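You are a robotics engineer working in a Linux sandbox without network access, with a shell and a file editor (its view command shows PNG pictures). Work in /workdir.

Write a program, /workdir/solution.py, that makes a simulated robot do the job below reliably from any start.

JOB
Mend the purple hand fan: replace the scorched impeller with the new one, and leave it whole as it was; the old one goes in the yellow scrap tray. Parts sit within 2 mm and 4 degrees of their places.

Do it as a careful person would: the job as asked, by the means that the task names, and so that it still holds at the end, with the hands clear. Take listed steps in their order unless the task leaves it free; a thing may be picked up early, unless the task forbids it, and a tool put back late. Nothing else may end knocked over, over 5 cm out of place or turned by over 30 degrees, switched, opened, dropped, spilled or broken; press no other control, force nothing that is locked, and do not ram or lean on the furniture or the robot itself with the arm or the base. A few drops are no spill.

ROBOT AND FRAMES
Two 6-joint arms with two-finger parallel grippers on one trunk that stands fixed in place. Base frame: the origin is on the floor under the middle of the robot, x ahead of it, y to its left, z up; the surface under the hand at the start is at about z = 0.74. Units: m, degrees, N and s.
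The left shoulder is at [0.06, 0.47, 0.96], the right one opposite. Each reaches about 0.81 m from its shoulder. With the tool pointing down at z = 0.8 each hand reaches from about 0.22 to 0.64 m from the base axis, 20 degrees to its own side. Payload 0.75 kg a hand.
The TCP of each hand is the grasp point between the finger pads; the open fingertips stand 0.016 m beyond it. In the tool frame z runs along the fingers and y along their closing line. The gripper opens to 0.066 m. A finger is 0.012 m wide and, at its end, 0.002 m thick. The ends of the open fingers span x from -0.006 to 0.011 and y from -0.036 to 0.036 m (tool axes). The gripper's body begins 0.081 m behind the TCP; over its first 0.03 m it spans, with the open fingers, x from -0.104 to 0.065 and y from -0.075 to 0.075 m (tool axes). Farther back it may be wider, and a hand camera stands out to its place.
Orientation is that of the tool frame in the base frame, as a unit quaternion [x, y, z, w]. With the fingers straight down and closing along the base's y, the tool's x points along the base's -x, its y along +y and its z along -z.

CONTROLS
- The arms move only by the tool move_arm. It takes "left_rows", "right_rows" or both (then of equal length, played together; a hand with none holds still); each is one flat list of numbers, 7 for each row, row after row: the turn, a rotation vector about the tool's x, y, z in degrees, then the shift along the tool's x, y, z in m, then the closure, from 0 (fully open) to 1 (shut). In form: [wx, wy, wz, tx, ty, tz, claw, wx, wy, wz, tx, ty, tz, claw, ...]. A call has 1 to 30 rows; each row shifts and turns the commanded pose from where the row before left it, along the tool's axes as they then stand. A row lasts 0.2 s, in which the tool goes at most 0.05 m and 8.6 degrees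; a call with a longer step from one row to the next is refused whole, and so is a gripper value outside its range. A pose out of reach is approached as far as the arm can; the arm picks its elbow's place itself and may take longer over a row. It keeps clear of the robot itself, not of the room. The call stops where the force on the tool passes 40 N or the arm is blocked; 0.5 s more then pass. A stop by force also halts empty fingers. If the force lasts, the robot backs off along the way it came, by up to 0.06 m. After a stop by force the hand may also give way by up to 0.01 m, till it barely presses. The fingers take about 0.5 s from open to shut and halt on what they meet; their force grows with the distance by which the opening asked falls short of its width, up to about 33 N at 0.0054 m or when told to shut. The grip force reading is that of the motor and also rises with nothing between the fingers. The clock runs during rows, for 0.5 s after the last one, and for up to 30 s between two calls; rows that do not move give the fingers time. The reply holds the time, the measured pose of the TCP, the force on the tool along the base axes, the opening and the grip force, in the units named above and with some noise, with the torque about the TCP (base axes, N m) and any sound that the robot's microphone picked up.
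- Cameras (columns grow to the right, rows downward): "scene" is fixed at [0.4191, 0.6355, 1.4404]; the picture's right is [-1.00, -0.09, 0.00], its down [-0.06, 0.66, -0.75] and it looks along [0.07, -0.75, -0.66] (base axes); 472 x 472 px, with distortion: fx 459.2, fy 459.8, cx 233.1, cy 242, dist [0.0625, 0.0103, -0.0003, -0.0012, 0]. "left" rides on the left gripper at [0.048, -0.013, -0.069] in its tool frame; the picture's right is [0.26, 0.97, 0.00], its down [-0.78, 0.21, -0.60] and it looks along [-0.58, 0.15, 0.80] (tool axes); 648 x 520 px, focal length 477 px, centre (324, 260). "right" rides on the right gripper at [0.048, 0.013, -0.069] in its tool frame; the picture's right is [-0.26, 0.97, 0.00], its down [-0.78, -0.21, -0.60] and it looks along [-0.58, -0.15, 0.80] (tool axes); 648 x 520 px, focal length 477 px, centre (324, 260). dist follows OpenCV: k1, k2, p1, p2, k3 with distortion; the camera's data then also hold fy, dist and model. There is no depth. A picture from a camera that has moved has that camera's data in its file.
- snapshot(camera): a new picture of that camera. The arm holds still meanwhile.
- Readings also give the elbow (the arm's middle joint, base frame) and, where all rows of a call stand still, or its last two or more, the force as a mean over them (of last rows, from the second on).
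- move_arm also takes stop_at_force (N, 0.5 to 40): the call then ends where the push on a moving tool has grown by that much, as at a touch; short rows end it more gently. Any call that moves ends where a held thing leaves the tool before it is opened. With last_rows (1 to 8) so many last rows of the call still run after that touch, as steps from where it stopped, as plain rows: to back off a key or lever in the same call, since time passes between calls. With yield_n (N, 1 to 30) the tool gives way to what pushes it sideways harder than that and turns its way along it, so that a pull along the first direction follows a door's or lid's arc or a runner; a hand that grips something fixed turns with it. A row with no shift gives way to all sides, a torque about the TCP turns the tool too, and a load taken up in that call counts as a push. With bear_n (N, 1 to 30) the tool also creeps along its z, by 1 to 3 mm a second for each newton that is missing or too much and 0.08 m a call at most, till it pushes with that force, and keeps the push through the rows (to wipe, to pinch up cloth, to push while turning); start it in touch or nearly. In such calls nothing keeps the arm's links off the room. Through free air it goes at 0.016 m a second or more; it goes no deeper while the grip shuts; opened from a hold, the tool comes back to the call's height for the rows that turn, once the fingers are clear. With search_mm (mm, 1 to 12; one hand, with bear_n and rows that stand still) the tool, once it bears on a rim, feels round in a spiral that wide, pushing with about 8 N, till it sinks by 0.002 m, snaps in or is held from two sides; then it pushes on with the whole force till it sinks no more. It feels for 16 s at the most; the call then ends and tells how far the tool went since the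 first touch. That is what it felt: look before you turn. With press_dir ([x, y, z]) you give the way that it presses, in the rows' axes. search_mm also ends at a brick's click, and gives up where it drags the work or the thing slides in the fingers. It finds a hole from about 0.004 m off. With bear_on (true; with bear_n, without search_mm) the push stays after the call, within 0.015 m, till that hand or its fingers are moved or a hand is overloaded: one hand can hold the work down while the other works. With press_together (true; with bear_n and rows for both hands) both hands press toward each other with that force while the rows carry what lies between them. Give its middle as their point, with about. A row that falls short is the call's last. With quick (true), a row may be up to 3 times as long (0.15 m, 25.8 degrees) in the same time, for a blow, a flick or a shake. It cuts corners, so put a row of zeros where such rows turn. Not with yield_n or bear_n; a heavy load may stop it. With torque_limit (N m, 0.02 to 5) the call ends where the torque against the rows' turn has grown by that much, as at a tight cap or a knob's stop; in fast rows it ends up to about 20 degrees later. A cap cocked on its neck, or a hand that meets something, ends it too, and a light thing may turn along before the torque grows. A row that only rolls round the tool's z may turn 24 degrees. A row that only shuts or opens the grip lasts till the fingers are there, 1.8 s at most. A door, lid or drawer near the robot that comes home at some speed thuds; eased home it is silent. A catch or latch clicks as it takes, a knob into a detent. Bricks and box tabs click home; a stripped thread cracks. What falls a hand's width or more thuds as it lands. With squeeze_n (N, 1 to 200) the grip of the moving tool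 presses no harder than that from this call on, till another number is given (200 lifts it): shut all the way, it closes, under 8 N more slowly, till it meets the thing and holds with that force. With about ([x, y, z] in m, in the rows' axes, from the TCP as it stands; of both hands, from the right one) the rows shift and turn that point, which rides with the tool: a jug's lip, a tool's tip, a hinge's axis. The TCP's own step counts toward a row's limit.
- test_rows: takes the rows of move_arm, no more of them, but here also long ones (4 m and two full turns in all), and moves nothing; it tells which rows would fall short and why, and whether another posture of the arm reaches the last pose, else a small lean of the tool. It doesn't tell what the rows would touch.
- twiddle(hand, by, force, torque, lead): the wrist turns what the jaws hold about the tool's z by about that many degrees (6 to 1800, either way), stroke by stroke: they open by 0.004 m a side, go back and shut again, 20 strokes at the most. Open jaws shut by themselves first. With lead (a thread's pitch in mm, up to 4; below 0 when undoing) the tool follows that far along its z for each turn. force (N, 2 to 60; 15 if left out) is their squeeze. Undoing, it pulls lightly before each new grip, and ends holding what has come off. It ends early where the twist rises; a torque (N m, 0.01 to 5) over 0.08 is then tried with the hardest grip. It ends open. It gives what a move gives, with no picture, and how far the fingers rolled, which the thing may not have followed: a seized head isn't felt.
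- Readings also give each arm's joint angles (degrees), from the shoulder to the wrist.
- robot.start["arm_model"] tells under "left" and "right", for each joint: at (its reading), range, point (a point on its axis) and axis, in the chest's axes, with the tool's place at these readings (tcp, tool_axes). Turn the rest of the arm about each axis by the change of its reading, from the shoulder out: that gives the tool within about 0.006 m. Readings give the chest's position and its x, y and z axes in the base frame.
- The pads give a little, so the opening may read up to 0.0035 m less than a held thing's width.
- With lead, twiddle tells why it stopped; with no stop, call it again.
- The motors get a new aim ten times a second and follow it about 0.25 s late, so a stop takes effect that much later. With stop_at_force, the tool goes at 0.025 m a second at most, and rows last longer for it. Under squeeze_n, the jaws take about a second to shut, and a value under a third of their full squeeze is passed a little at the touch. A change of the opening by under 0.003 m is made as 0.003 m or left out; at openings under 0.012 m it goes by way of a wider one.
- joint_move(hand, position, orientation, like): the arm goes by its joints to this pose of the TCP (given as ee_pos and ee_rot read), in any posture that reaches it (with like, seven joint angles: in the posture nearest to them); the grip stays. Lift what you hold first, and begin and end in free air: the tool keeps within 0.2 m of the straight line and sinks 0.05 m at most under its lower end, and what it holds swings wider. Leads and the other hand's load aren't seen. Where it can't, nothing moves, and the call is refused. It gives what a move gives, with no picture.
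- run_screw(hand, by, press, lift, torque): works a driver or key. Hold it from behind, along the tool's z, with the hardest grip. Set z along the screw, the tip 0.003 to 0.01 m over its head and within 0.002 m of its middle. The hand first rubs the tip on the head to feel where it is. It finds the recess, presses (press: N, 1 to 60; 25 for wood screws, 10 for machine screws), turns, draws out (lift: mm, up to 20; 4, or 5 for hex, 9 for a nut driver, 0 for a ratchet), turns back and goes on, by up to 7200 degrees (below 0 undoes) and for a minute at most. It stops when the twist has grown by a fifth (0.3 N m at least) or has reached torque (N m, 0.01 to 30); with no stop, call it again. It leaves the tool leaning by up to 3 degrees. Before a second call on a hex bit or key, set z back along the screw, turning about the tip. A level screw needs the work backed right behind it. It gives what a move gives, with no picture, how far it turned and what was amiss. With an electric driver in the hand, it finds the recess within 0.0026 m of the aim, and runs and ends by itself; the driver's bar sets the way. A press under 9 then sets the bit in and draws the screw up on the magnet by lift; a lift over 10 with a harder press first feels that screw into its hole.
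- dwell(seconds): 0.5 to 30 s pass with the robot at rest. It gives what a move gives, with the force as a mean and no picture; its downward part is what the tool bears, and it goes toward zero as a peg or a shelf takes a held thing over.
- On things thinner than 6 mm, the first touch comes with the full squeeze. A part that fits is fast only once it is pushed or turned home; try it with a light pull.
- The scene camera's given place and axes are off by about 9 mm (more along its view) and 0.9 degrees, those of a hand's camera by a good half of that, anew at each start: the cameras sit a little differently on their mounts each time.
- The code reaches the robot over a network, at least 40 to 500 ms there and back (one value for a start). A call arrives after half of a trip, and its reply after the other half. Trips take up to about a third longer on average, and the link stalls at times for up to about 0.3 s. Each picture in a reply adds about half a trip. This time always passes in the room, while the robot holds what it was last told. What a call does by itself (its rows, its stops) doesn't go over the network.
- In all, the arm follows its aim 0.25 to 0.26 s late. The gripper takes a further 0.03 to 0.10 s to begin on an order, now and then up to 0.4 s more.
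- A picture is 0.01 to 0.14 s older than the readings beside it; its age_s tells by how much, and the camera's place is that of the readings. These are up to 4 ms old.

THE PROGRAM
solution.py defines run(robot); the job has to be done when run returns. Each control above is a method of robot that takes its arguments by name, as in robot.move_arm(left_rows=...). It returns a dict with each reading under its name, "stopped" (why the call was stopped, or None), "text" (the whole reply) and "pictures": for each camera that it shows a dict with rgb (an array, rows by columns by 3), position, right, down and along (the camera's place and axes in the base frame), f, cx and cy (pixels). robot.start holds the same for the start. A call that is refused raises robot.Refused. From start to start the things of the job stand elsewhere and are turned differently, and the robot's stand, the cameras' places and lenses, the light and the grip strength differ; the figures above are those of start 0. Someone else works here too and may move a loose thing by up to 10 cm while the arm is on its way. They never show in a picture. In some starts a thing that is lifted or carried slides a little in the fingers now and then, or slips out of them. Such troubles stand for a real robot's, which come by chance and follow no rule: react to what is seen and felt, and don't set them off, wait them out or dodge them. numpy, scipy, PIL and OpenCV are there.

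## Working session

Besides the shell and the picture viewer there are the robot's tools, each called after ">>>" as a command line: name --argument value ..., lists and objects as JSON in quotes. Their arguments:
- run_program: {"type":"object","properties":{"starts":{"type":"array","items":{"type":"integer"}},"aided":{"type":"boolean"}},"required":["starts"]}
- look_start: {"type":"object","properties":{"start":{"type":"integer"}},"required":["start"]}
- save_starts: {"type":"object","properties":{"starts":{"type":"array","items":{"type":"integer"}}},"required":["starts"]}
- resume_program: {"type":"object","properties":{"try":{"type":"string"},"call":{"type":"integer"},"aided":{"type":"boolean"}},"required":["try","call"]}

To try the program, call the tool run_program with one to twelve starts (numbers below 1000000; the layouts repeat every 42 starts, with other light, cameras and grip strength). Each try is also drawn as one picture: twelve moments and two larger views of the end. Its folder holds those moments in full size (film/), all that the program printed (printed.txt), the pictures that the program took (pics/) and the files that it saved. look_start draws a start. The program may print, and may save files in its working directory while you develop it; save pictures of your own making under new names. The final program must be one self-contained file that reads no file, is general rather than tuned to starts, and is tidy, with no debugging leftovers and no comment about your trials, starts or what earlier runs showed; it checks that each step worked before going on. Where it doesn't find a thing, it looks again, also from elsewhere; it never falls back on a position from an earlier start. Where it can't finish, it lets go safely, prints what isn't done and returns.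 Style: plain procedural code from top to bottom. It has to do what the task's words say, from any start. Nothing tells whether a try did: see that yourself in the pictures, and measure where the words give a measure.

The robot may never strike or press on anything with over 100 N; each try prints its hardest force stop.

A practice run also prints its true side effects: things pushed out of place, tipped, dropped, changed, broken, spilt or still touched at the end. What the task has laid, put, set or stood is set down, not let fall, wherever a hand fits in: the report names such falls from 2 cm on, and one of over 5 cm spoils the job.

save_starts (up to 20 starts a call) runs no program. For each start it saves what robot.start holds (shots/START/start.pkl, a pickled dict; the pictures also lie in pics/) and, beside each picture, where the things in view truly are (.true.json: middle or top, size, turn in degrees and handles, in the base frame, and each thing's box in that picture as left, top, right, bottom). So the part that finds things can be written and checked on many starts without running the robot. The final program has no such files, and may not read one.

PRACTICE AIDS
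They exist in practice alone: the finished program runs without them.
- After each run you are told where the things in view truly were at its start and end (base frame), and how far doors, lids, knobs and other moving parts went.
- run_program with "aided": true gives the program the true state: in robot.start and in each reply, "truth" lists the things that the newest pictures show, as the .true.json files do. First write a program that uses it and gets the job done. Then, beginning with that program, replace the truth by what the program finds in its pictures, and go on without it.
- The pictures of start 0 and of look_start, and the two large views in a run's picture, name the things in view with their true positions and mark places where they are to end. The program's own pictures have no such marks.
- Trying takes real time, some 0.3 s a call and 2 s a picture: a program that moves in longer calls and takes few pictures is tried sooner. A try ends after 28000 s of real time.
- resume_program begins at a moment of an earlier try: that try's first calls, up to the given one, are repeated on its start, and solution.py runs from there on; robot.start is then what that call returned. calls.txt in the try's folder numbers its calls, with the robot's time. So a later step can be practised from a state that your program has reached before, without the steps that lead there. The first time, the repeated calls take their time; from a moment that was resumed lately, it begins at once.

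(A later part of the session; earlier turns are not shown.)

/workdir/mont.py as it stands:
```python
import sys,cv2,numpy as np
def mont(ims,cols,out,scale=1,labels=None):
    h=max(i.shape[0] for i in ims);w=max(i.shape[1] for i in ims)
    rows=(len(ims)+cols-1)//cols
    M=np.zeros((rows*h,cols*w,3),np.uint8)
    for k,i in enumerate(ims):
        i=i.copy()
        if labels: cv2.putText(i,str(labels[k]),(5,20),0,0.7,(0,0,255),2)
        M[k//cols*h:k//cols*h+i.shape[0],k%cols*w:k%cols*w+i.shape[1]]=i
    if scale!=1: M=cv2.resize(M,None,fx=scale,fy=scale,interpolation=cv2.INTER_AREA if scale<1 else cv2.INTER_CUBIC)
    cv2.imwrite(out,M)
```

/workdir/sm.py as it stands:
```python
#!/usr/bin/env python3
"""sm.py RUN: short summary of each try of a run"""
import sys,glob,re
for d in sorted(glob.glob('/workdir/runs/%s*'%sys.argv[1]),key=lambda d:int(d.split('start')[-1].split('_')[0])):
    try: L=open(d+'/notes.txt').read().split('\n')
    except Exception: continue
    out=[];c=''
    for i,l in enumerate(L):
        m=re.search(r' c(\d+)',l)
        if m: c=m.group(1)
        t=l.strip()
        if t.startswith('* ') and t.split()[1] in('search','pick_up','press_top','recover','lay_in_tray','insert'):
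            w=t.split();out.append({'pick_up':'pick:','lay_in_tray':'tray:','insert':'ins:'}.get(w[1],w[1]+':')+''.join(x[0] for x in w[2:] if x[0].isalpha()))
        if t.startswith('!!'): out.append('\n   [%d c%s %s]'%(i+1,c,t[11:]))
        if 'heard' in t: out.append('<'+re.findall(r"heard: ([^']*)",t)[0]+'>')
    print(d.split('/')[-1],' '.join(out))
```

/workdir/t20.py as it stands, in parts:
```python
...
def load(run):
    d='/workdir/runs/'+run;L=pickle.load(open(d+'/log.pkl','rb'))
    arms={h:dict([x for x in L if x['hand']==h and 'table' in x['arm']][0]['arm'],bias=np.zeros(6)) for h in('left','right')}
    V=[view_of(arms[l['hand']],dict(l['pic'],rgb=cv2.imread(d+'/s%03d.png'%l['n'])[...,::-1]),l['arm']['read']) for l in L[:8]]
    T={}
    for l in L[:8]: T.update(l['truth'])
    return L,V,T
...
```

>>> run_program --starts '[57,59,60,61,62,63,64,65,66,67,68,69]' --aided true

```text
start 57: the program ran to its end; ended at 381 s after 244 calls; force stops 0; side effects: none; picture: runs/022_start57/film.png
truly, at the start (base frame, m): air duct middle [0.355, 0.195, 0.792], turned -90.0 degrees; new impeller middle [0.469, 0.189, 0.747], turned 91.0 degrees; rear cup middle [0.355, 0.195, 0.796], turned -90.0 degrees; yellow scrap tray top [0.47, 0.045, 0.744], turned -90.0 degrees; rejected hand fan middle [0.355, 0.138, 0.768], turned -90.0 degrees; yellow scrap tray middle [0.47, 0.045, 0.752], turned -90.0 degrees; guide pillar middle [0.46, -0.277, 0.766], turned -90.0 degrees; guide pillar middle [0.46, -0.322, 0.766], turned -90.0 degrees
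truly, at the end (base frame, m): air duct middle [0.356, 0.195, 0.792], turned -90.0 degrees; new impeller middle [0.356, 0.195, 0.791], turned 116.0 degrees; rear cup middle [0.356, 0.195, 0.796], turned -91.0 degrees; scorched impeller middle [0.471, 0.046, 0.751], turned -61.0 degrees; yellow scrap tray top [0.469, 0.046, 0.744], turned -90.0 degrees; guide pillar middle [0.46, -0.367, 0.766], turned -90.0 degrees; guide pillar middle [0.46, -0.322, 0.766], turned -90.0 degrees; guide pillar middle [0.46, -0.412, 0.766], turned -90.0 degrees; guide pillar middle [0.46, -0.277, 0.766], turned -90.0 degrees; pillar block middle [0.46, -0.345, 0.748], turned -90.0 degrees; rejected hand fan middle [0.355, 0.138, 0.768], turned -90.0 degrees; core insert middle [0.545, -0.33, 0.756], turned -90.0 degrees; core insert middle [0.545, -0.405, 0.756], turned -90.0 degrees
The fan is mended and the scorched impeller lies in the tray.

start 59: the program ran to its end; ended at 431 s after 304 calls; force stops 0; side effects: none; picture: runs/022_start59/film.png
truly, at the start (base frame, m): air duct middle [0.405, 0.045, 0.792], turned -90.0 degrees; new impeller middle [0.326, -0.245, 0.747], turned -44.0 degrees; rear cup middle [0.405, 0.045, 0.796], turned -90.0 degrees; scorched impeller middle [0.405, 0.045, 0.791], turned -90.0 degrees; yellow scrap tray top [0.52, -0.105, 0.744], turned -90.0 degrees; rejected hand fan middle [0.405, -0.012, 0.768], turned -90.0 degrees; yellow scrap tray middle [0.52, -0.105, 0.752], turned -90.0 degrees
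truly, at the end (base frame, m): air duct middle [0.405, 0.044, 0.792], turned -91.0 degrees; new impeller middle [0.405, 0.044, 0.791], turned 14.0 degrees; rear cup middle [0.405, 0.044, 0.796], turned -90.0 degrees; scorched impeller middle [0.519, -0.105, 0.751], turned -160.0 degrees; yellow scrap tray top [0.52, -0.105, 0.744], turned -90.0 degrees; guide pillar middle [0.51, -0.428, 0.766], turned -90.0 degrees; guide pillar middle [0.51, -0.473, 0.766], turned -90.0 degrees; guide pillar middle [0.51, -0.518, 0.766], turned -90.0 degrees; pillar block middle [0.51, -0.495, 0.748], turned -90.0 degrees; guide pillar middle [0.51, -0.563, 0.766], turned -90.0 degrees; core insert middle [0.595, -0.48, 0.756], turned -90.0 degrees; yellow scrap tray middle [0.52, -0.105, 0.752], turned -90.0 degrees; rejected hand fan middle [0.405, -0.013, 0.768], turned -90.0 degrees; core insert middle [0.595, -0.555, 0.756], turned -90.0 degrees
The fan is mended and the scorched impeller lies in the tray.

start 60: the program ran to its end; ended at 454 s after 286 calls; force stops 0; side effects: none; picture: runs/022_start60/film.png
truly, at the start (base frame, m): air duct middle [0.455, 0.145, 0.792], turned -90.0 degrees; new impeller middle [0.349, 0.096, 0.747], turned -89.0 degrees; rear cup middle [0.455, 0.145, 0.796], turned -90.0 degrees; scorched impeller middle [0.455, 0.145, 0.791], turned -90.0 degrees; yellow scrap tray top [0.57, -0.005, 0.744], turned -90.0 degrees; rejected hand fan middle [0.455, 0.088, 0.768], turned -90.0 degrees; yellow scrap tray middle [0.57, -0.005, 0.752], turned -90.0 degrees; guide pillar middle [0.56, -0.328, 0.766], turned -90.0 degrees
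truly, at the end (base frame, m): air duct middle [0.456, 0.145, 0.792], turned -89.0 degrees; new impeller middle [0.456, 0.145, 0.791], turned -90.0 degrees; rear cup middle [0.456, 0.145, 0.796], turned -90.0 degrees; scorched impeller middle [0.584, -0.009, 0.751], turned -89.0 degrees; yellow scrap tray top [0.57, -0.003, 0.744], turned -90.0 degrees; guide pillar middle [0.56, -0.373, 0.766], turned -90.0 degrees; guide pillar middle [0.56, -0.328, 0.766], turned -90.0 degrees; guide pillar middle [0.56, -0.418, 0.766], turned -90.0 degrees; pillar block middle [0.56, -0.395, 0.748], turned -90.0 degrees; guide pillar middle [0.56, -0.463, 0.766], turned -90.0 degrees; rejected hand fan middle [0.456, 0.088, 0.768], turned -90.0 degrees; core insert middle [0.645, -0.38, 0.756], turned -90.0 degrees
Trouble: the cup slipped out of the fingers
Trouble: the duct is not where it was
The fan is mended and the scorched impeller lies in the tray.

start 61: the program ran to its end; ended at 189 s after 115 calls; force stops 0; side effects: none; picture: runs/022_start61/film.png
truly, at the start (base frame, m): air duct middle [0.455, 0.195, 0.792], turned -90.0 degrees; new impeller middle [0.428, -0.041, 0.747], turned -104.0 degrees; rear cup middle [0.455, 0.195, 0.796], turned -90.0 degrees; scorched impeller middle [0.455, 0.195, 0.791], turned -90.0 degrees; yellow scrap tray top [0.57, 0.045, 0.744], turned -90.0 degrees; rejected hand fan middle [0.455, 0.138, 0.768], turned -90.0 degrees; yellow scrap tray middle [0.57, 0.045, 0.752], turned -90.0 degrees; guide pillar middle [0.56, -0.278, 0.766], turned -90.0 degrees; guide pillar middle [0.56, -0.323, 0.766], turned -90.0 degrees; pillar block middle [0.56, -0.345, 0.748], turned -90.0 degrees
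truly, at the end (base frame, m): air duct middle [0.455, 0.195, 0.792], turned -90.0 degrees; new impeller middle [0.428, -0.041, 0.747], turned -104.0 degrees; rear cup middle [0.455, 0.195, 0.796], turned -90.0 degrees; scorched impeller middle [0.455, 0.195, 0.791], turned -90.0 degrees; yellow scrap tray top [0.57, 0.045, 0.744], turned -90.0 degrees; rejected hand fan middle [0.455, 0.138, 0.768], turned -90.0 degrees; guide pillar middle [0.56, -0.368, 0.766], turned -90.0 degrees; guide pillar middle [0.56, -0.323, 0.766], turned -90.0 degrees; guide pillar middle [0.56, -0.413, 0.766], turned -90.0 degrees; guide pillar middle [0.56, -0.278, 0.766], turned -90.0 degrees; pillar block middle [0.56, -0.345, 0.748], turned -90.0 degrees; core insert middle [0.645, -0.33, 0.756], turned -90.0 degrees; core insert middle [0.645, -0.405, 0.756], turned -90.0 degrees
Trouble: a pose lies beyond the reach of the right arm
Trouble: a pose lies beyond the reach of the right arm
Trouble: a pose lies beyond the reach of the right arm
Trouble: a pose lies beyond the reach of the right arm
Trouble: a pose lies beyond the reach of the right arm
Trouble: a pose lies beyond the reach of the right arm
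Not done: survey the table; take off the rear cup; take off the air duct; put the scorched impeller in the tray; fit the new impeller; put back the air duct; put back the rear cup

start 62: the program ran to its end; ended at 458 s after 313 calls; force stops 0; side effects: none; picture: runs/022_start62/film.png
truly, at the start (base frame, m): air duct middle [0.405, 0.045, 0.792], turned -90.0 degrees; new impeller middle [0.277, -0.124, 0.747], turned 98.0 degrees; rear cup middle [0.405, 0.045, 0.796], turned -90.0 degrees; scorched impeller middle [0.405, 0.045, 0.791], turned -90.0 degrees; yellow scrap tray top [0.52, -0.105, 0.744], turned -90.0 degrees; rejected hand fan middle [0.405, -0.012, 0.768], turned -90.0 degrees; yellow scrap tray middle [0.52, -0.105, 0.752], turned -90.0 degrees
truly, at the end (base frame, m): air duct middle [0.405, 0.044, 0.792], turned -90.0 degrees; new impeller middle [0.405, 0.044, 0.791], turned 64.0 degrees; rear cup middle [0.405, 0.044, 0.796], turned -90.0 degrees; scorched impeller middle [0.526, -0.106, 0.751], turned -162.0 degrees; yellow scrap tray top [0.519, -0.109, 0.744], turned -90.0 degrees; guide pillar middle [0.51, -0.428, 0.766], turned -90.0 degrees; guide pillar middle [0.51, -0.473, 0.766], turned -90.0 degrees; guide pillar middle [0.51, -0.518, 0.766], turned -90.0 degrees; pillar block middle [0.51, -0.495, 0.748], turned -90.0 degrees; core insert middle [0.595, -0.48, 0.756], turned -90.0 degrees; yellow scrap tray middle [0.519, -0.109, 0.752], turned -90.0 degrees; rejected hand fan middle [0.405, -0.013, 0.768], turned -90.0 degrees
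Trouble: the new impeller is not where it was
The fan is mended and the scorched impeller lies in the tray.

start 63: the program ran to its end; ended at 518 s after 332 calls; force stops 0; side effects: none; picture: runs/022_start63/film.png
truly, at the start (base frame, m): air duct middle [0.405, 0.145, 0.792], turned -90.0 degrees; new impeller middle [0.321, 0.021, 0.747], turned 105.0 degrees; rear cup middle [0.405, 0.145, 0.796], turned -90.0 degrees; scorched impeller middle [0.405, 0.145, 0.791], turned -90.0 degrees; yellow scrap tray top [0.52, -0.005, 0.744], turned -90.0 degrees; rejected hand fan middle [0.405, 0.088, 0.768], turned -90.0 degrees; yellow scrap tray middle [0.52, -0.005, 0.752], turned -90.0 degrees; hand fan leaflet middle [0.698, 0.094, 0.873], turned -92.0 degrees; pillar block middle [0.51, -0.395, 0.748], turned -90.0 degrees; core insert middle [0.595, -0.38, 0.756], turned -90.0 degrees
truly, at the end (base frame, m): air duct middle [0.405, 0.145, 0.792], turned -90.0 degrees; new impeller middle [0.405, 0.146, 0.791], turned 116.0 degrees; rear cup middle [0.405, 0.146, 0.796], turned -91.0 degrees; scorched impeller middle [0.533, 0.0, 0.751], turned -76.0 degrees; yellow scrap tray top [0.518, -0.001, 0.744], turned -90.0 degrees; guide pillar middle [0.51, -0.373, 0.766], turned -90.0 degrees; guide pillar middle [0.51, -0.328, 0.766], turned -90.0 degrees; guide pillar middle [0.51, -0.418, 0.766], turned -90.0 degrees; pillar block middle [0.51, -0.395, 0.748], turned -90.0 degrees; guide pillar middle [0.51, -0.463, 0.766], turned -90.0 degrees; rejected hand fan middle [0.405, 0.089, 0.768], turned -90.0 degrees; core insert middle [0.595, -0.38, 0.756], turned -90.0 degrees; core insert middle [0.595, -0.455, 0.756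], turned -90.0 degrees
Trouble: the cup does not sit in its place
The fan is mended and the scorched impeller lies in the tray.

start 64: the program ran to its end; ended at 346 s after 253 calls; force stops 0; side effects: none; picture: runs/022_start64/film.png
truly, at the start (base frame, m): air duct middle [0.405, 0.095, 0.792], turned -90.0 degrees; new impeller middle [0.244, 0.022, 0.747], turned 15.0 degrees; rear cup middle [0.405, 0.095, 0.796], turned -90.0 degrees; scorched impeller middle [0.405, 0.095, 0.791], turned -90.0 degrees; yellow scrap tray top [0.52, -0.055, 0.744], turned -90.0 degrees; rejected hand fan middle [0.405, 0.038, 0.768], turned -90.0 degrees; yellow scrap tray middle [0.52, -0.055, 0.752], turned -90.0 degrees; hand fan leaflet middle [0.735, -0.071, 0.873], turned -85.0 degrees
truly, at the end (base frame, m): air duct middle [0.406, 0.094, 0.792], turned -91.0 degrees; new impeller middle [0.406, 0.095, 0.791], turned 115.0 degrees; rear cup middle [0.406, 0.095, 0.796], turned -91.0 degrees; scorched impeller middle [0.536, -0.055, 0.751], turned -109.0 degrees; yellow scrap tray top [0.521, -0.052, 0.744], turned -90.0 degrees; guide pillar middle [0.51, -0.378, 0.766], turned -90.0 degrees; guide pillar middle [0.51, -0.423, 0.766], turned -90.0 degrees; guide pillar middle [0.51, -0.468, 0.766], turned -90.0 degrees; pillar block middle [0.51, -0.445, 0.748], turned -90.0 degrees; guide pillar middle [0.51, -0.513, 0.766], turned -90.0 degrees; core insert middle [0.595, -0.43, 0.756], turned -90.0 degrees; rejected hand fan middle [0.405, 0.038, 0.768], turned -90.0 degrees; core insert middle [0.595, -0.505, 0.756], turned -90.0 degrees
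The fan is mended and the scorched impeller lies in the tray.

start 65: the program ran to its end; ended at 439 s after 301 calls; force stops 0; side effects: none; picture: runs/022_start65/film.png
truly, at the start (base frame, m): air duct middle [0.405, 0.045, 0.792], turned -90.0 degrees; new impeller middle [0.431, -0.181, 0.747], turned 79.0 degrees; rear cup middle [0.405, 0.045, 0.796], turned -90.0 degrees; scorched impeller middle [0.405, 0.045, 0.791], turned -90.0 degrees; yellow scrap tray top [0.52, -0.105, 0.744], turned -90.0 degrees; rejected hand fan middle [0.405, -0.012, 0.768], turned -90.0 degrees; yellow scrap tray middle [0.52, -0.105, 0.752], turned -90.0 degrees; guide pillar middle [0.51, -0.428, 0.766], turned -90.0 degrees; guide pillar middle [0.51, -0.473, 0.766], turned -90.0 degrees; hand fan leaflet middle [0.73, -0.075, 0.873], turned -98.0 degrees; pillar block middle [0.51, -0.495, 0.748], turned -90.0 degrees; guide pillar middle [0.51, -0.518, 0.766], turned -90.0 degrees
truly, at the end (base frame, m): air duct middle [0.404, 0.045, 0.792], turned -90.0 degrees; new impeller middle [0.405, 0.045, 0.791], turned 116.0 degrees; rear cup middle [0.405, 0.045, 0.796], turned -90.0 degrees; scorched impeller middle [0.525, -0.107, 0.751], turned -146.0 degrees; yellow scrap tray top [0.52, -0.105, 0.744], turned -90.0 degrees; guide pillar middle [0.51, -0.428, 0.766], turned -90.0 degrees; guide pillar middle [0.51, -0.473, 0.766], turned -90.0 degrees; guide pillar middle [0.51, -0.518, 0.766], turned -90.0 degrees; pillar block middle [0.51, -0.495, 0.748], turned -90.0 degrees; guide pillar middle [0.51, -0.563, 0.766], turned -90.0 degrees; core insert middle [0.595, -0.48, 0.756], turned -90.0 degrees; yellow scrap tray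 middle [0.52, -0.105, 0.752], turned -90.0 degrees; rejected hand fan middle [0.405, -0.012, 0.768], turned -90.0 degrees; core insert middle [0.595, -0.555, 0.756], turned -90.0 degrees
The fan is mended and the scorched impeller lies in the tray.

start 66: the program ran to its end; ended at 331 s after 246 calls; force stops 0; side effects: none; picture: runs/022_start66/film.png
truly, at the start (base frame, m): air duct middle [0.355, 0.095, 0.792], turned -90.0 degrees; new impeller middle [0.236, 0.139, 0.747], turned 63.0 degrees; rear cup middle [0.355, 0.095, 0.796], turned -90.0 degrees; scorched impeller middle [0.355, 0.095, 0.791], turned -90.0 degrees; yellow scrap tray top [0.328, -0.138, 0.744], turned 152.0 degrees; yellow scrap tray middle [0.328, -0.138, 0.752], turned 152.0 degrees; rejected hand fan middle [0.355, 0.038, 0.768], turned -90.0 degrees; hand fan leaflet middle [0.624, -0.017, 0.873], turned -106.0 degrees; guide pillar middle [0.46, -0.378, 0.766], turned -90.0 degrees; guide pillar middle [0.46, -0.423, 0.766], turned -90.0 degrees
truly, at the end (base frame, m): air duct middle [0.356, 0.095, 0.792], turned -89.0 degrees; new impeller middle [0.356, 0.095, 0.791], turned 167.0 degrees; rear cup middle [0.356, 0.095, 0.796], turned -91.0 degrees; scorched impeller middle [0.329, -0.148, 0.751], turned -126.0 degrees; yellow scrap tray top [0.33, -0.138, 0.744], turned 151.0 degrees; guide pillar middle [0.46, -0.378, 0.766], turned -90.0 degrees; guide pillar middle [0.46, -0.423, 0.766], turned -90.0 degrees; guide pillar middle [0.46, -0.468, 0.766], turned -90.0 degrees; pillar block middle [0.46, -0.445, 0.748], turned -90.0 degrees; guide pillar middle [0.46, -0.513, 0.766], turned -90.0 degrees; yellow scrap tray middle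 [0.33, -0.138, 0.752], turned 151.0 degrees; core insert middle [0.545, -0.43, 0.756], turned -90.0 degrees; rejected hand fan middle [0.355, 0.038, 0.768], turned -90.0 degrees; core insert middle [0.545, -0.505, 0.756], turned -90.0 degrees
The fan is mended and the scorched impeller lies in the tray.

start 67: the program ran to its end; ended at 424 s after 283 calls; force stops 0; side effects: none; picture: runs/022_start67/film.png
truly, at the start (base frame, m): air duct middle [0.455, 0.045, 0.792], turned -90.0 degrees; new impeller middle [0.548, -0.038, 0.747], turned -102.0 degrees; rear cup middle [0.455, 0.045, 0.796], turned -90.0 degrees; scorched impeller middle [0.455, 0.045, 0.791], turned -90.0 degrees; yellow scrap tray top [0.321, -0.052, 0.744], turned -92.0 degrees; yellow scrap tray middle [0.321, -0.052, 0.752], turned -92.0 degrees; rejected hand fan middle [0.455, -0.012, 0.768], turned -90.0 degrees
truly, at the end (base frame, m): air duct middle [0.455, 0.045, 0.792], turned -90.0 degrees; new impeller middle [0.455, 0.045, 0.791], turned -38.0 degrees; rear cup middle [0.455, 0.045, 0.796], turned -91.0 degrees; guide pillar middle [0.56, -0.428, 0.766], turned -90.0 degrees; guide pillar middle [0.56, -0.473, 0.766], turned -90.0 degrees; guide pillar middle [0.56, -0.518, 0.766], turned -90.0 degrees; yellow scrap tray middle [0.321, -0.052, 0.752], turned -92.0 degrees; pillar block middle [0.56, -0.495, 0.748], turned -90.0 degrees; guide pillar middle [0.56, -0.563, 0.766], turned -90.0 degrees
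Trouble: the new impeller is not where it was
The fan is mended and the scorched impeller lies in the tray.

start 68: the program ran to its end; ended at 433 s after 270 calls; force stops 0; side effects: none; picture: runs/022_start68/film.png
truly, at the start (base frame, m): air duct middle [0.355, 0.095, 0.792], turned -90.0 degrees; new impeller middle [0.277, -0.237, 0.747], turned -168.0 degrees; rear cup middle [0.355, 0.095, 0.796], turned -90.0 degrees; scorched impeller middle [0.355, 0.095, 0.791], turned -90.0 degrees; yellow scrap tray top [0.47, -0.055, 0.744], turned -90.0 degrees; rejected hand fan middle [0.355, 0.038, 0.768], turned -90.0 degrees; yellow scrap tray middle [0.47, -0.055, 0.752], turned -90.0 degrees; guide pillar middle [0.46, -0.378, 0.766], turned -90.0 degrees; hand fan leaflet middle [0.652, 0.045, 0.873], turned -85.0 degrees; guide pillar middle [0.46, -0.423, 0.766], turned -90.0 degrees; pillar block middle [0.46, -0.445, 0.748], turned -90.0 degrees
truly, at the end (base frame, m): air duct middle [0.355, 0.094, 0.792], turned -90.0 degrees; new impeller middle [0.355, 0.095, 0.791], turned -142.0 degrees; rear cup middle [0.355, 0.095, 0.796], turned -90.0 degrees; scorched impeller middle [0.483, -0.057, 0.751], turned -82.0 degrees; yellow scrap tray top [0.469, -0.053, 0.744], turned -90.0 degrees; guide pillar middle [0.46, -0.378, 0.766], turned -90.0 degrees; guide pillar middle [0.46, -0.423, 0.766], turned -90.0 degrees; guide pillar middle [0.46, -0.468, 0.766], turned -90.0 degrees; pillar block middle [0.46, -0.445, 0.748], turned -90.0 degrees; guide pillar middle [0.46, -0.513, 0.766], turned -90.0 degrees; core insert middle [0.545, -0.43, 0.756], turned -90.0 degrees; core insert middle [0.545, -0.505,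 0.756], turned -90.0 degrees; rejected hand fan middle [0.355, 0.038, 0.768], turned -90.0 degrees; yellow scrap tray middle [0.469, -0.053, 0.752], turned -90.0 degrees
The fan is mended and the scorched impeller lies in the tray.

start 69: the program ran to its end; ended at 447 s after 293 calls; force stops 0; side effects: none; picture: runs/022_start69/film.png
truly, at the start (base frame, m): air duct middle [0.455, 0.095, 0.792], turned -90.0 degrees; new impeller middle [0.353, -0.003, 0.747], turned -147.0 degrees; rear cup middle [0.455, 0.095, 0.796], turned -90.0 degrees; scorched impeller middle [0.455, 0.095, 0.791], turned -90.0 degrees; yellow scrap tray top [0.57, -0.055, 0.744], turned -90.0 degrees; rejected hand fan middle [0.455, 0.038, 0.768], turned -90.0 degrees; yellow scrap tray middle [0.57, -0.055, 0.752], turned -90.0 degrees; guide pillar middle [0.56, -0.377, 0.766], turned -90.0 degrees
truly, at the end (base frame, m): air duct middle [0.455, 0.094, 0.792], turned -90.0 degrees; new impeller middle [0.455, 0.095, 0.791], turned -142.0 degrees; rear cup middle [0.455, 0.095, 0.796], turned -90.0 degrees; scorched impeller middle [0.577, -0.056, 0.751], turned -134.0 degrees; yellow scrap tray top [0.57, -0.055, 0.744], turned -90.0 degrees; guide pillar middle [0.56, -0.377, 0.766], turned -90.0 degrees; guide pillar middle [0.56, -0.422, 0.766], turned -90.0 degrees; guide pillar middle [0.56, -0.467, 0.766], turned -90.0 degrees; pillar block middle [0.56, -0.445, 0.748], turned -90.0 degrees; guide pillar middle [0.56, -0.512, 0.766], turned -90.0 degrees; rejected hand fan middle [0.455, 0.038, 0.768], turned -90.0 degrees; core insert middle [0.645, -0.43, 0.756], turned -90.0 degrees
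The fan is mended and the scorched impeller lies in the tray.
```

```bash
cd /workdir && ./sm.py 022; head -60 runs/022_start61/notes.txt | cut -c1-220
```

```text
022_start57 <pop> <pop> tray:l pick:nil ins:ni <snap> pick:dl ins:d pick:cl ins:c <snap>
022_start59 <pop> <pop> pick:oir tray:r pick:nir pick:nil ins:ni <snap> pick:dl ins:d pick:cl ins:c <snap>
022_start60 <pop> 
   [81 c51 the cup slipped out of the fingers] recover:c <pop> tray:l pick:nil ins:ni <snap> pick:dl 
   [303 c202 the duct is not where it was] recover:d search:d pick:dl ins:d pick:cl ins:c <snap>
022_start61 
   [25 c18 a pose lies beyond the reach of the right arm] recover:t 
   [52 c37 a pose lies beyond the reach of the right arm] recover:t 
   [79 c56 a pose lies beyond the reach of the right arm] recover:t 
   [106 c75 a pose lies beyond the reach of the right arm] recover:t 
   [133 c94 a pose lies beyond the reach of the right arm] recover:t 
   [160 c113 a pose lies beyond the reach of the right arm] recover:t
022_start62 <pop> <pop> pick:oir tray:r pick:nir 
   [257 c166 the new impeller is not where it was] recover:ni pick:nir pick:nil ins:ni <snap> pick:dl ins:d pick:cl ins:c <snap>
022_start63 <pop> <pop> tray:l pick:nil ins:ni <snap> pick:dl ins:d pick:cl ins:c press_top:c 
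   [431 c289 the cup does not sit in its place] recover:c ins:c <snap>
022_start64 <pop> <pop> tray:l pick:nil ins:ni <snap> pick:dl ins:d pick:cl ins:c <snap>
022_start65 <pop> <pop> pick:oir tray:r pick:nir pick:nil ins:ni <snap> pick:dl ins:d pick:cl ins:c <snap>
022_start66 <pop> <pop> tray:l pick:nil ins:ni <snap> pick:dl ins:d pick:cl ins:c <snap>
022_start67 <pop> <pop> tray:l pick:nir 
   [208 c136 the new impeller is not where it was] recover:ni pick:nir pick:nil ins:ni <snap> pick:dl ins:d pick:cl ins:c <snap>
022_start68 <pop> <pop> tray:l pick:nir pick:nil ins:ni <snap> pick:dl ins:d pick:cl ins:c <snap>
022_start69 <pop> <pop> pick:oir tray:r pick:nil ins:ni <snap> pick:dl ins:d pick:cl ins:c <snap>
* survey 
  > l c1 t2 tip [276.3 359.6 247.9] F [ 3.5 -1.2  1.6]  w65.9   
  > r c2 t4 tip [ 243.3 -221.2  248.5] F [3.3 4.4 1.4]  w65.9   
  # s1 c3 cup(455 195 42 y0 t0) duct(455 195 39 y0 t0) old(455 195 44 y0 t0) new(428 -41 0 y-14 t0) fan(455 138 6 y0 t0)
  > r c4 t6 tip [243.5 -42.7 245.3] F [-4.  -7.  -2.7]  w65.9   
  # s2 c5 tray(570 45 0 y0 t0)
  > r c6 t10 tip [ 274.9 -361.   247. ] F [4.  2.2 2.7]  w65.9   
  > l c7 t12 tip [244.6 222.5 241.8] F [-3.2  4.2 -2.1]  w65.9   
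  # s3 c8
  > l c9 t15 tip [245.1  42.7 241. ] F [-3.4  8.9 -2.6]  w65.9   
  # s4 c10
  > l c11 t18 tip [274.5 359.2 247. ] F [ 3.7 -2.5  2.1]  w65.9   
  * anchor_fixture 
    > l c12 t22 tip [357.5 157.6 152.7] F [-3.6  4.6  0. ]  w65.9   
    # s5 c13
    = sight_fan True bias [-4.6 -8.9  1.1 -1.7 -0.8 -0.1] body [-0.5  0.1  0. ] off [-0.1 -0.1  0.   0.   0.  -0. ] [97 92 95] [84, 45, 100]
    > l c14 t25 tip [381.1 237.6 136.8] F [ 4.4 -4.4 -0.5]  w65.9   
    # s6 c15
    = sight_fan True bias [ 2.7 -9.9  1.  -1.4 -0.9 -0.1] body [-0.5  0.2  0. ] off [-0.  -0.   0.   0.1 -0.  -0. ] [100  97  94] [60, 37, 126]
    > l c16 t27 tip [444.4 239.4 153.6] F [-5.   3.4 -0.5]  w65.9   
    # s7 c17
    = sight_fan True bias [  3.  -13.6   0.7  -1.4  -1.1  -0.2] body [-0.5  0.5 -0.1] off [-0.  -0.   0.   0.2  0.   0. ] [100  90  92] [55, 19, 118]
  = anchor_fixture [456.8 197.6   0. ] y-0.3 t0.0
  > l c18 t30 tip [277.5 359.5 247.6] F [ 4.1 -2.4  1. ]  w65.9   
  !! Trouble a pose lies beyond the reach of the right arm
* recover  table
  > l c19 t32 tip [277.4 359.6 247.5] F [ 4.3 -2.8  1.8]  w65.9   
  > r c20 t33 tip [ 273.7 -362.2  246.2] F [1.4 1.3 1.1]  w65.9   
* survey 
  > r c21 t35 tip [ 242.7 -223.   244.4] F [-3.  -3.5 -2.1]  w65.9   
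  # s8 c22
  > r c23 t37 tip [242.7 -42.7 246.3] F [-4.5 -7.2 -2.2]  w65.9   
  # s9 c24
  > r c25 t41 tip [ 274.5 -360.5  246.5] F [3.3 2.7 1.8]  w65.9   
  > l c26 t43 tip [245.5 222.7 243.5] F [-3.2  3.8 -2.6]  w65.9   
  # s10 c27
  > l c28 t46 tip [245.2  40.9 240.4] F [-4.5  8.2 -3. ]  w65.9   
  # s11 c29
  > l c30 t49 tip [277.1 358.6 247.8] F [ 3.6 -2.6  1.4]  w65.9   
  * anchor_fixture 
    > l c31 t53 tip [359.5 157.  152.2] F [-4.4  4.5  0.1]  w65.9   
    # s12 c32
    = sight_fan True bias [-4.1 -8.4  0.8 -1.7 -0.7 -0.2] body [-0.6  0.1  0. ] off [-0.1 -0.1 -0.  -0.   0.  -0.1] [97 84 94] [84, 41, 100]
    > l c33 t56 tip [382.2 237.9 136.9] F [ 5.1 -3.3 -1.2]  w65.9   
    # s13 c34
    = sight_fan True bias [ 3.3 -9.5  1.3 -1.4 -0.9 -0. ] body [-0.5  0.2  0. ] off [ 0. -0.  0.  0. -0. -0.] [100  97  94] [60, 36, 126]
    > l c35 t58 tip [445.8 238.4 153.4] F [-6.1  2.6 -0.1]  w65.9   
    # s14 c36
    = sight_fan True bias [  3.5 -13.2   0.8  -1.4  -1.1  -0.1] body [-0.5  0.4 -0. ] off [-0.   0.   0.   0.1 -0.  -0. ] [100  91  93] [51, 20, 120]
  = anchor_fixture [457.  197.7   0. ] y-0.2 t0.0
  > l c37 t62 tip [278.  359.8 248. ] F [ 4.3 -2.2  1.7]  w65.9   
  !! Trouble a pose lies beyond the reach of the right arm
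* recover  table
  > l c38 t63 tip [277.7 360.  247.9] F [ 3.6 -1.4  0.7]  w65.9   
  > r c39 t64 tip [ 273.6 -361.8  245.3] F [1.3 1.9 0.2]  w65.9   
* survey 
  > r c40 t66 tip [ 242.2 -222.8  244.3] F [-2.4 -4.8 -1.8]  w65.9   
  # s15 c41
  > r c42 t68 tip [242.6 -43.4 245.7] F [-2.6 -8.2 -2.6]  w65.9   
  # s16 c43
```

```bash
cd /workdir && cat dev.py; ls shots | tr '\n' ' '; python3 - <<'E'
import pickle,glob,json,numpy as np
for d in sorted(glob.glob('shots/*'),key=lambda d:int(d.split('/')[-1]) if d.split('/')[-1].isdigit() else -1):
    try: s=pickle.load(open(d+'/start.pkl','rb'))
    except Exception as e: continue
    js=glob.glob(d+'/**/*scene*.true.json',recursive=True)
    T=json.load(open(js[0])) if js else []
    T=T if isinstance(T,list) else T.get('things',T)
    f=[t['centre'] for t in T if t.get('name')=='rear cup']
    print(d,np.round(s['chest position'],3),np.round(s['chest axes'][0],3),f)
E
```

```text
import glob,pickle,sys
for f in sorted(glob.glob('/workdir/src/[a-y]_*.py')): exec(compile(open(f).read(),f,'exec'))
from mont import mont
np.set_printoptions(precision=2,suppress=True,linewidth=170)
def draw(view,items,scale=1,gamma=.7,reach=2,rot=True):
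    im=(255*(view['rgb'][...,::-1]/255)**gamma).astype('u1').copy()
    im=cv2.resize(im,None,fx=scale,fy=scale,interpolation=cv2.INTER_CUBIC)
    for shape,pose,solids in items:
        t,u,n=outline(view,shape,pose,solids)
        if not len(t): continue
        o,c=nearest_steps(view,t[:,6].astype(int),u,n,reach)
        for p,nn,oo,cc in zip(u,n,o,c):
            q=(p+.5)*scale-.5
            col=(0,255,0) if abs(oo)<1 and cc>.2 else (0,0,255)
            cv2.circle(im,(int(q[0]*16),int(q[1]*16)),16,col,-1,cv2.LINE_AA,4)
    return cv2.rotate(im,cv2.ROTATE_180) if rot else im
class Rob: pass
def fake(start):
    r=Rob();r.start=pickle.load(open(f'/workdir/shots/{start%42}/start.pkl','rb'));return {h:make_arm(r,h) for h in('left','right')}
def survey_data(s,run='011'):
    L=pickle.load(open(f'/workdir/runs/{run}_start{s}/log.pkl','rb'));A=fake(s)
    T={t['name']:t for l in L for t in l['truth'] if 'centre' in t}
    for h,a in A.items(): assert calibrate_camera(a,[l['pic'] for l in L if l['hand']==h][:2]+[a['robot'].start['pictures'][h]])
    V=[view_of(A[l['hand']],l['pic'],l['read']) for l in L]
    for h,a in A.items(): a['table']=table_colour([v for v in V[:4] if v['arm'] is a])
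    return A,V,T
def fan_items(job,v,r,top):
    fx=inverse(nudged(v['read'],r['bias'])@v['arm']['camera'])@job['fixture']
    return fan_outlines(v,fx,fx@r['body'],top,r['offset'])
def scatter(x,y,c=None,title='',w=300,h=300):
    im=np.full((h,w,3),255,'u1');x=np.array(x,float);y=np.array(y,float)
    x0,x1,y0,y1=x.min(),x.max(),y.min(),y.max();X=lambda v:int(15+(v-x0)/(x1-x0+1e-9)*(w-30));Y=lambda v:int(h-15-(v-y0)/(y1-y0+1e-9)*(h-45))
    cv2.line(im,(X(0),0),(X(0),h),(200,200,200));cv2.line(im,(0,Y(0)),(w,Y(0)),(200,200,200))
    c=np.zeros(len(x)) if c is None else (np.array(c,float)-np.min(c))/(np.ptp(c)+1e-9)
    for a,b,k in zip(x,y,c): cv2.circle(im,(X(a),Y(b)),2,(int(255*(1-k)),0,int(255*k)),-1)
    cv2.putText(im,'%s x[%.2f %.2f] y[%.2f %.2f]'%(title,x0,x1,y0,y1),(2,14),0,.42,(0,0,0),1);cv2.rectangle(im,(0,0),(w-1,h-1),(0,0,0));return im
def entry(run,n):
    """job and view of a logged picture"""
    d=glob.glob('/workdir/runs/%s'%run)[0];L=pickle.load(open(d+'/log.pkl','rb'));l=L[n-1]
    arm=dict(l['arm']);job=dict(l['job']);job[l['hand']]=arm
    if 'table' not in arm: arm['table']=[x for x in L if x['hand']==l['hand'] and 'table' in x['arm']][0]['arm']['table']
    pic=dict(l['pic'],rgb=cv2.imread(d+'/s%03d.png'%n)[...,::-1])
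    return job,view_of(arm,pic,arm['read']),l['truth']
0 1 10 11 12 13 14 15 16 17 18 19 2 20 21 22 23 24 25 26 27 28 29 3 30 4 5 6 7 8 9 shots/0 [ 0.   -0.    0.96] [1. 0. 0.] [[0.455, 0.095, 0.796]]
shots/1 [-0.    0.    0.96] [1. 0. 0.] [[0.455, 0.095, 0.796]]
shots/2 [0.   0.   0.96] [1. 0. 0.] [[0.405, 0.095, 0.796]]
shots/3 [ 0.   -0.    0.96] [1. 0. 0.] [[0.405, 0.145, 0.796]]
shots/4 [0.   0.   0.96] [1. 0. 0.] [[0.505, 0.095, 0.796]]
shots/5 [-0.   -0.    0.96] [1. 0. 0.] [[0.405, 0.095, 0.796]]
shots/6 [-0.    0.    0.96] [1. 0. 0.] [[0.455, 0.145, 0.796]]
shots/7 [-0.    0.    0.96] [1. 0. 0.] [[0.455, 0.145, 0.796]]
shots/8 [0.   0.   0.96] [1. 0. 0.] [[0.355, 0.095, 0.796]]
shots/9 [0.   0.   0.96] [1. 0. 0.] [[0.455, 0.045, 0.796]]
shots/10 [-0.   -0.    0.96] [1. 0. 0.] [[0.455, 0.045, 0.796]]
shots/11 [ 0.   -0.    0.96] [1. 0. 0.] [[0.405, 0.145, 0.796]]
shots/12 [-0.   -0.    0.96] [1. 0. 0.] [[0.405, 0.095, 0.796]]
shots/13 [-0.    0.    0.96] [1. 0. 0.] [[0.355, 0.095, 0.796]]
shots/14 [ 0.   -0.    0.96] [1. 0. 0.] [[0.455, 0.145, 0.796]]
shots/15 [-0.   -0.    0.96] [1. 0. 0.] [[0.355, 0.195, 0.796]]
shots/16 [-0.    0.    0.96] [1. 0. 0.] [[0.355, 0.145, 0.796]]
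shots/17 [-0.    0.    0.96] [1. 0. 0.] [[0.405, 0.045, 0.796]]
shots/18 [ 0.   -0.    0.96] [1. 0. 0.] [[0.455, 0.145, 0.796]]
shots/19 [-0.    0.    0.96] [1. 0. 0.] [[0.455, 0.195, 0.796]]
shots/20 [-0.    0.    0.96] [1. 0. 0.] [[0.405, 0.045, 0.796]]
shots/21 [0.   0.   0.96] [1. 0. 0.] [[0.405, 0.145, 0.796]]
shots/22 [ 0.   -0.    0.96] [1. 0. 0.] [[0.405, 0.095, 0.796]]
shots/23 [-0.    0.    0.96] [1. 0. 0.] [[0.405, 0.045, 0.796]]
shots/24 [ 0.   -0.    0.96] [1. 0. 0.] [[0.355, 0.095, 0.796]]
shots/25 [-0.   -0.    0.96] [1. 0. 0.] [[0.455, 0.045, 0.796]]
shots/26 [0.   0.   0.96] [1. 0. 0.] [[0.355, 0.095, 0.796]]
shots/27 [-0.   -0.    0.96] [1. 0. 0.] [[0.455, 0.095, 0.796]]
shots/28 [ 0.   -0.    0.96] [1. 0. 0.] [[0.405, 0.145, 0.796]]
shots/29 [0.   0.   0.96] [1. 0. 0.] [[0.405, -0.005, 0.796]]
shots/30 [0.   0.   0.96] [1. 0. 0.] [[0.405, 0.095, 0.796]]
```

```bash
cd /workdir && sed -n 55,110p runs/022_start60/notes.txt | cut -c1-220; echo ......; sed -n 385,470p runs/022_start63/notes.txt | cut -c1-220
```

```text
      # s9 c35 cup(455 146 42 y0 t0) duct(455 146 39 y0 t0) old(455 146 44 y0 t0) fan(455 89 6 y0 t0)
      = sight_fan True bias [ 0.1 -0.9  1.4 -1.4 -1.2  2.5] body [-0.6  0.6 -0. ] off [-0.1  0.  -0.1  0.3 -0.2  0.1] [100  65  93] [11, 13, 103]
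      > l c36 t66 tip [456.9 146.5  80.9] F [ 1.2 -0.9  1.4] R18 w66.0   
      # s10 c37
      = sight_fan True bias [ 0.4 -0.9  1.6 -1.2 -1.1  2.5] body [-0.6  0.6  0. ] off [-0.  -0.  -0.1  0.2 -0.2  0.1] [100  59  90] [12, 10, 111]
      > l c38 t67 tip [458.  149.   78.4] F [ 2.7 -1.5 -0.8] R19 w66.0   
      * lower left  
        > l c39 t69 tip [457.  147.8  65.6] F [ 0.8 -2.4  2.4] R18 w66.0   
        > l c40 t71 tip [456.8 148.5  56.1] F [ 0.9 -0.9  1.5] R17 w66.0   
        > l c41 t73 tip [456.6 149.4  48.2] F [ 0.1 -0.2  2. ] R18 w66.0   
      = lower None
      > l c42 t74 tip [456.7 149.3  48. ] F [ 0.5 -1.3  5.2] R17 w59.0 {'squeeze_n': 28}  
    > l c43 t76 tip [456.4 149.4  51. ] F [ 3.7 -3.5 -1.8] R18 w59.0   ['heard: pop']
    > l c44 t78 tip [456.6 149.1  57.3] F [ 3.  -3.5 -3.3] R18 w59.0   
    > l c45 t80 tip [456.3 149.6  79. ] F [-1.   1.3 -3.2] R18 w59.0   
    # s11 c46 cup(455 146 73 y0 t0)
    = sight_held True in hand [ 3.7  0.1 22.1]; world [457.  149.   72.9] y0.2 t0.2
    = sight_fan True bias [ 0.7 -0.6  1.3 -1.3 -1.2  2.4] body [-0.7  0.7 -0. ] off [ 0.   0.1 -0.  -0.   0.  -0. ] [100  67 100] [13, 10, 2]
  * set_down  left 
    > l c47 t82 tip [456.5 149.9  83.1] F [-0.3 -0.1 -4.6] R18 w59.0   
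    > l c48 t84 tip [346.  191.3  85.7] F [ 5.6 -4.1 -2.1] R19 w59.0   
    > l c49 t86 tip [343.  189.2  38.1] F [ 0.4 -0.6  2.6] R18 w59.3   
    # s12 c50 cup(326 200 0 y-2 t0)
    = sight_held False in hand [ 3.7  0.1 22.1]; world [343.7 188.6  32.1] y0.8 t0.2
    * lower left  
      > l c51 t88 tip [342.9 189.6  37.9] F [-1.1  0.6  0. ] R1 w0.0  stopped in row 1 (left hand): the held thing left the tool; the commanded pose is now the measured one ['stopped in row 1 (left hand): the held thing 
      !! Trouble the cup slipped out of the fingers
* recover  cup
  > l c52 t89 tip [342.7 189.8  37.9] F [-1.8  0.2  0.9] R-0 w66.0   
  > l c53 t92 tip [342.6 189.8  96.5] F [-1.2  0.7 -3.1] R1 w66.0   
  > l c54 t94 tip [342.9 189.6  96.8] F [-1.1  1.2 -2.5] R1 w66.0   
* take_off  cup
  * locate  cup
    > r c55 t98 tip [467.7  85.   70.4] F [-0.9 -0.3 -3.3]  w0.0   
    > r c56 t100 tip [472.3  89.2 148.6] F [ 1.   1.8 -3. ]  w0.0   
    > r c57 t104 tip [ 275.9 -359.7  258.6] F [3.  1.7 1.8]  w0.0   
    > r c58 t105 tip [ 275.3 -360.8  259.3] F [3.  2.1 1.6]  w66.0   
    > r c59 t107 tip [ 274.1 -360.4  249.9] F [-2.2 -2.  -2.7]  w66.0   
    > l c60 t108 tip [285.5 227.1  64.8] F [ 4.  -2.8 -1.5]  w66.0   
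    # s13 c61
    = match_thing s13 cup [330.1 204.1  -0. ] y-1.5 t0.6 0.95
* take_off  duct
  * pull_off  duct
    * grasp  duct left -0.785 0.262
      > l c62 t110 tip [284.9 227.6  64.8] F [ 3.4 -2.5 -3. ]  w61.9   
      > l c63 t111 tip [284.2 228.1  79.7] F [-0.5  1.2 -4.1]  w61.9   
      > l c64 t113 tip [457.2 149.2  85.6] F [-3.9  1.4  0.9]  w61.9   
      # s14 c65
      = sight_fan True bias [ 1.1 -1.3  1.6 -1.3 -1.2  2.4] body [-0.7  0.9  0.1] off [ 0.1 -0.1  0.1  0.3  0.  -0. ] [100  81  78] [12, 25, 64]
      > l c66 t115 tip [457.3 148.4  74.7] F [ 1.1 -1.3  3.1]  w61.9   
      # s15 c67
      = sight_fan True bias [ 0.6 -0.9  1.2 -1.3 -1.1  2.5] body [-0.6  0.6  0.1] off [ 0.   0.1  0.   0.2 -0.3  0. ] [100  84  82] [13, 27, 68]
      * lower left  
        > l c68 t118 tip [455.5 151.6  58.1] F [-2.6  3.3  1.1]  w61.9   
        > l c69 t120 tip [457.5 149.7  54.5] F [-3.8  3.4  2.2]  w61.9   
        > l c70 t122 tip [458.1 147.2  49.7] F [-2.8  3.2  2.5]  w61.9   
......
  * press_home left
    > l c252 t390 tip [410.8 137.3  49.9] F [ 0.8 -0.8 13.8]  w59.3   
    > l c253 t392 tip [410.8 137.2  49.9] F [-0.2  1.2 14.3]  w59.3   
    > l c254 t394 tip [410.7 137.3  49.8] F [ 0.6 -1.1 17.3]  w59.3   
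    > l c255 t395 tip [410.5 137.3  49.7] F [-0.2 -0.1 16.8]  w59.0   
    > l c256 t397 tip [410.4 137.4  49.6] F [ 4.4 -2.7 20.2]  w59.0   
    > l c257 t398 tip [410.3 137.5  49.6] F [ 1.6 -0.6 22. ]  w59.0   
    > l c258 t400 tip [410.1 137.6  49.5] F [ 4.9 -3.5 25.9]  w59.0   
    > l c259 t402 tip [409.8 138.   49.4] F [ 2.2 -2.5 26. ]  w59.0   
    > l c260 t403 tip [409.6 138.3  49.3] F [ 4.1 -3.5 28.4]  w59.0   
    > l c261 t408 tip [409.9 138.   49.5] F [-1.3  1.1  8.9]  w59.0   
  * let_go left
    > l c262 t409 tip [409.9 138.1  49.6] F [ 2.2 -3.1  2.3]  w59.0   
    > l c263 t410 tip [410.9 138.8  50. ] F [ 2.  -2.1 -0.9]  w66.0   
    > l c264 t413 tip [408.8 139.4  88.9] F [-1.4  0.1 -4.3]  w66.0   
  * press_top  cup
    > l c265 t416 tip [409.6 139.3  92.2] F [ 0.6  0.  -2.1]  w0.0 {'squeeze_n': 20}  
    > l c266 t418 tip [410.4 137.4  91.2] F [ 2.2 -3.6  1.4]  w0.0   
    > l c267 t419 tip [409.8 138.4  84.4] F [-0.6 -1.6  2.7]  w0.0   
    > l c268 t420 tip [412.1 139.9  82.4] F [ 0.8 -0.6  2.5]  w0.0   
    > l c269 t421 tip [410.2 138.8  81.6] F [0.  1.  1.7]  w0.0   
    > l c270 t422 tip [409.2 137.4  81.6] F [ 0.3 -2.3  1.4]  w0.0   
    * lower left  
      > l c271 t424 tip [408.1 137.7  76. ] F [-0.3 -1.9  2.2]  w0.0   
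      > l c272 t426 tip [409.3 139.5  72.1] F [-1.8  1.1  1.9]  w0.0   
      > l c273 t427 tip [409.9 139.   70.8] F [-2.9  2.4  1. ]  w0.0   
      > l c274 t429 tip [410.2 138.8  70. ] F [-1.6  1.7  2.7]  w0.0   
      > l c275 t430 tip [412.  137.1  70.1] F [ 0.4 -0.1  4.2]  w0.0   
      > l c276 t432 tip [411.9 136.9  69.8] F [0.7 1.  7.9]  w0.0   
    = lower 0.3
    * press_home left
      > l c277 t434 tip [411.9 136.8  69.8] F [ 0.5 -0.1 11.6]  w0.0   
      > l c278 t436 tip [411.7 136.9  69.7] F [ 2.2 -1.  15.8]  w0.0   
      > l c279 t437 tip [411.5 137.   69.7] F [ 1.   0.6 15.3]  w0.0   
      > l c280 t439 tip [411.4 137.1  69.7] F [ 3.  -0.8 19.4]  w0.0   
      > l c281 t440 tip [410.9 137.3  69.7] F [ 0.7  0.7 21. ]  w0.0   
      > l c282 t442 tip [410.9 137.4  69.6] F [ 4.3 -2.1 23.7]  w0.0   
      > l c283 t444 tip [410.8 137.4  69.6] F [ 2.5 -1.1 25.5]  w0.0   
      > l c284 t445 tip [410.6 137.4  69.6] F [ 6.6 -3.9 27.5]  w0.0   
      > l c285 t449 tip [411.3 136.6  69.6] F [-0.6  1.4 12.7]  w0.0   
    > l c286 t451 tip [408.8 138.6  90.8] F [ 0.4 -0.3 -4.2]  w0.0   
    > l c287 t453 tip [408.6 138.7  91.3] F [ 0.   1.5 -2.8]  w66.0   
  > l c288 t454 tip [409.3 137.6  93.6] F [-2.9  3.3 -0.4]  w66.0   
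  # s48 c289 cup(407 147 42 y0 t0) duct(405 145 39 y0 t0) new(405 145 44 y206 t0) fan(405 88 6 y0 t0)
  = sight_fan True bias [ 4.6  0.2  1.6 -3.7  5.4 11.1] body [ 0.   0.  -0.6] off [ 1.5  1.2 -0.1  1.3  0.4  1.1] [100  89  93] [23, 17, 95]
  = sits_well False
  !! Trouble the cup does not sit in its place
* recover  cup
  > l c290 t456 tip [409.8 136.6  94.1] F [-4.1  3.1 -0.6]  w66.0   
  > l c291 t457 tip [409.9 136.4  94.3] F [-3.6  3.5  0.1]  w66.0   
  > r c292 t458 tip [ 273.8 -361.   246. ] F [ 0.3 -0.4  0.8]  w66.0   
* put_on  cup
  > l c293 t459 tip [408.  138.   94.5] F [ 5.2 -4.3 -1.6]  w66.0   
  # s49 c294
  = sight_fan True bias [ 5.9 -0.5  1.6 -3.1  5.7 11.1] body [ 0.2  0.2 -0.7] off [1.6 0.7 0.1 1.7 1.  1.2] [96 89 94] [22, 17, 99]
  = sits_well True
  * pull_off  cup
    * grasp  cup left -0.785 0.262
      > l c295 t461 tip [409.2 138.1  94.6] F [ 3.3 -4.7 -1.9]  w66.0   
      > l c296 t462 tip [409.1 139.9  90.5] F [ 2.9 -3.  -1. ]  w66.0   
      # s50 c297
      = sight_fan True bias [ 6.2 -1.5  2.1 -2.6  6.  11.3] body [ 0.4  0.3 -1.1] off [1.5 0.1 0.2 2.3 1.3 1.7] [75 76 93] [15, 13, 104]
      > l c298 t464 tip [410.7 138.6  82.1] F [ 0.7 -0.5  2.3]  w66.0   
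      # s51 c299
      = sight_fan True bias [ 5.7 -0.   2.3 -3.   5.8 11.6] body [ 0.6  0.4 -1. ] off [1.  0.1 0.7 1.9 0.8 1.7] [100  87  93] [7, 13, 107]
      > l c300 t466 tip [411.4 140.9  79.9] F [-3.5  4.1  0.6]  w66.0   
      > l c301 t467 tip [411.5 139.5  80.2] F [-3.8  5.   1.2]  w66.0   
      * lower left  
        > l c302 t469 tip [410.7 139.3  66.4] F [1.5 0.1 2.4]  w66.0   
        > l c303 t471 tip [410.6 139.6  58.7] F [ 2.6 -1.3  2.6]  w66.0   
        > l c304 t473 tip [409.9 139.5  50.1] F [-1.   1.3  2.1]  w66.0   
      = lower None
      > l c305 t474 tip [409.3 138.2  49.8] F [-1.2  0.3  3.1]  w59.3 {'squeeze_n': 28}  
    > l c306 t476 tip [409.3 137.4  62.4] F [ 1.3 -1.5 -3.9]  w59.3   
    > l c307 t479 tip [409.2 139.9  84.4] F [ 0.1  1.2 -4. ]  w59.3   
    # s52 c308 cup(407 147 76 y-1 t1) duct(406 145 39 y0 t0)
    = sight_held True in hand [ 2.  -0.1 23.5]; world [411.3 137.8  77.4] y0.3 t1.3
    = sight_fan True bias [ 6.3  0.4  1.1 -3.3  5.8 11.1] body [ 0.6 -0.4 -0.9] off [-0.  -0.1  0.   0.  -0.   0. ] [100  78 100] [8, 7, 1]
  * insert  cup
    > l c309 t481 tip [406.5 141.9  87.9] F [ 3.9 -5.8 -2.4]  w59.3   
    # s53 c310 cup(403 149 81 y-1 t1)
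    = sight_held True in hand [ 2.  -0.1 23.5]; world [408.7 139.6  80.9] y-0.2 t0.3
    = sight_fan True bias [ 6.2  0.6  1.  -3.1  5.8 11.1] body [ 0.6 -0.4 -0.8] off [0. 0. 0. 0. 0. 0.] [100  62   0] [10, 5, 0]
    > l c311 t483 tip [407.6 141.3  79.1] F [-0.7  1.8  2.2]  w59.3   
    # s54 c312 cup(405 149 71 y-1 t1)
    = sight_held True in hand [ 2.  -0.1 23.5]; world [409.8 139.1  72.2] y-0.7 t0.3
```

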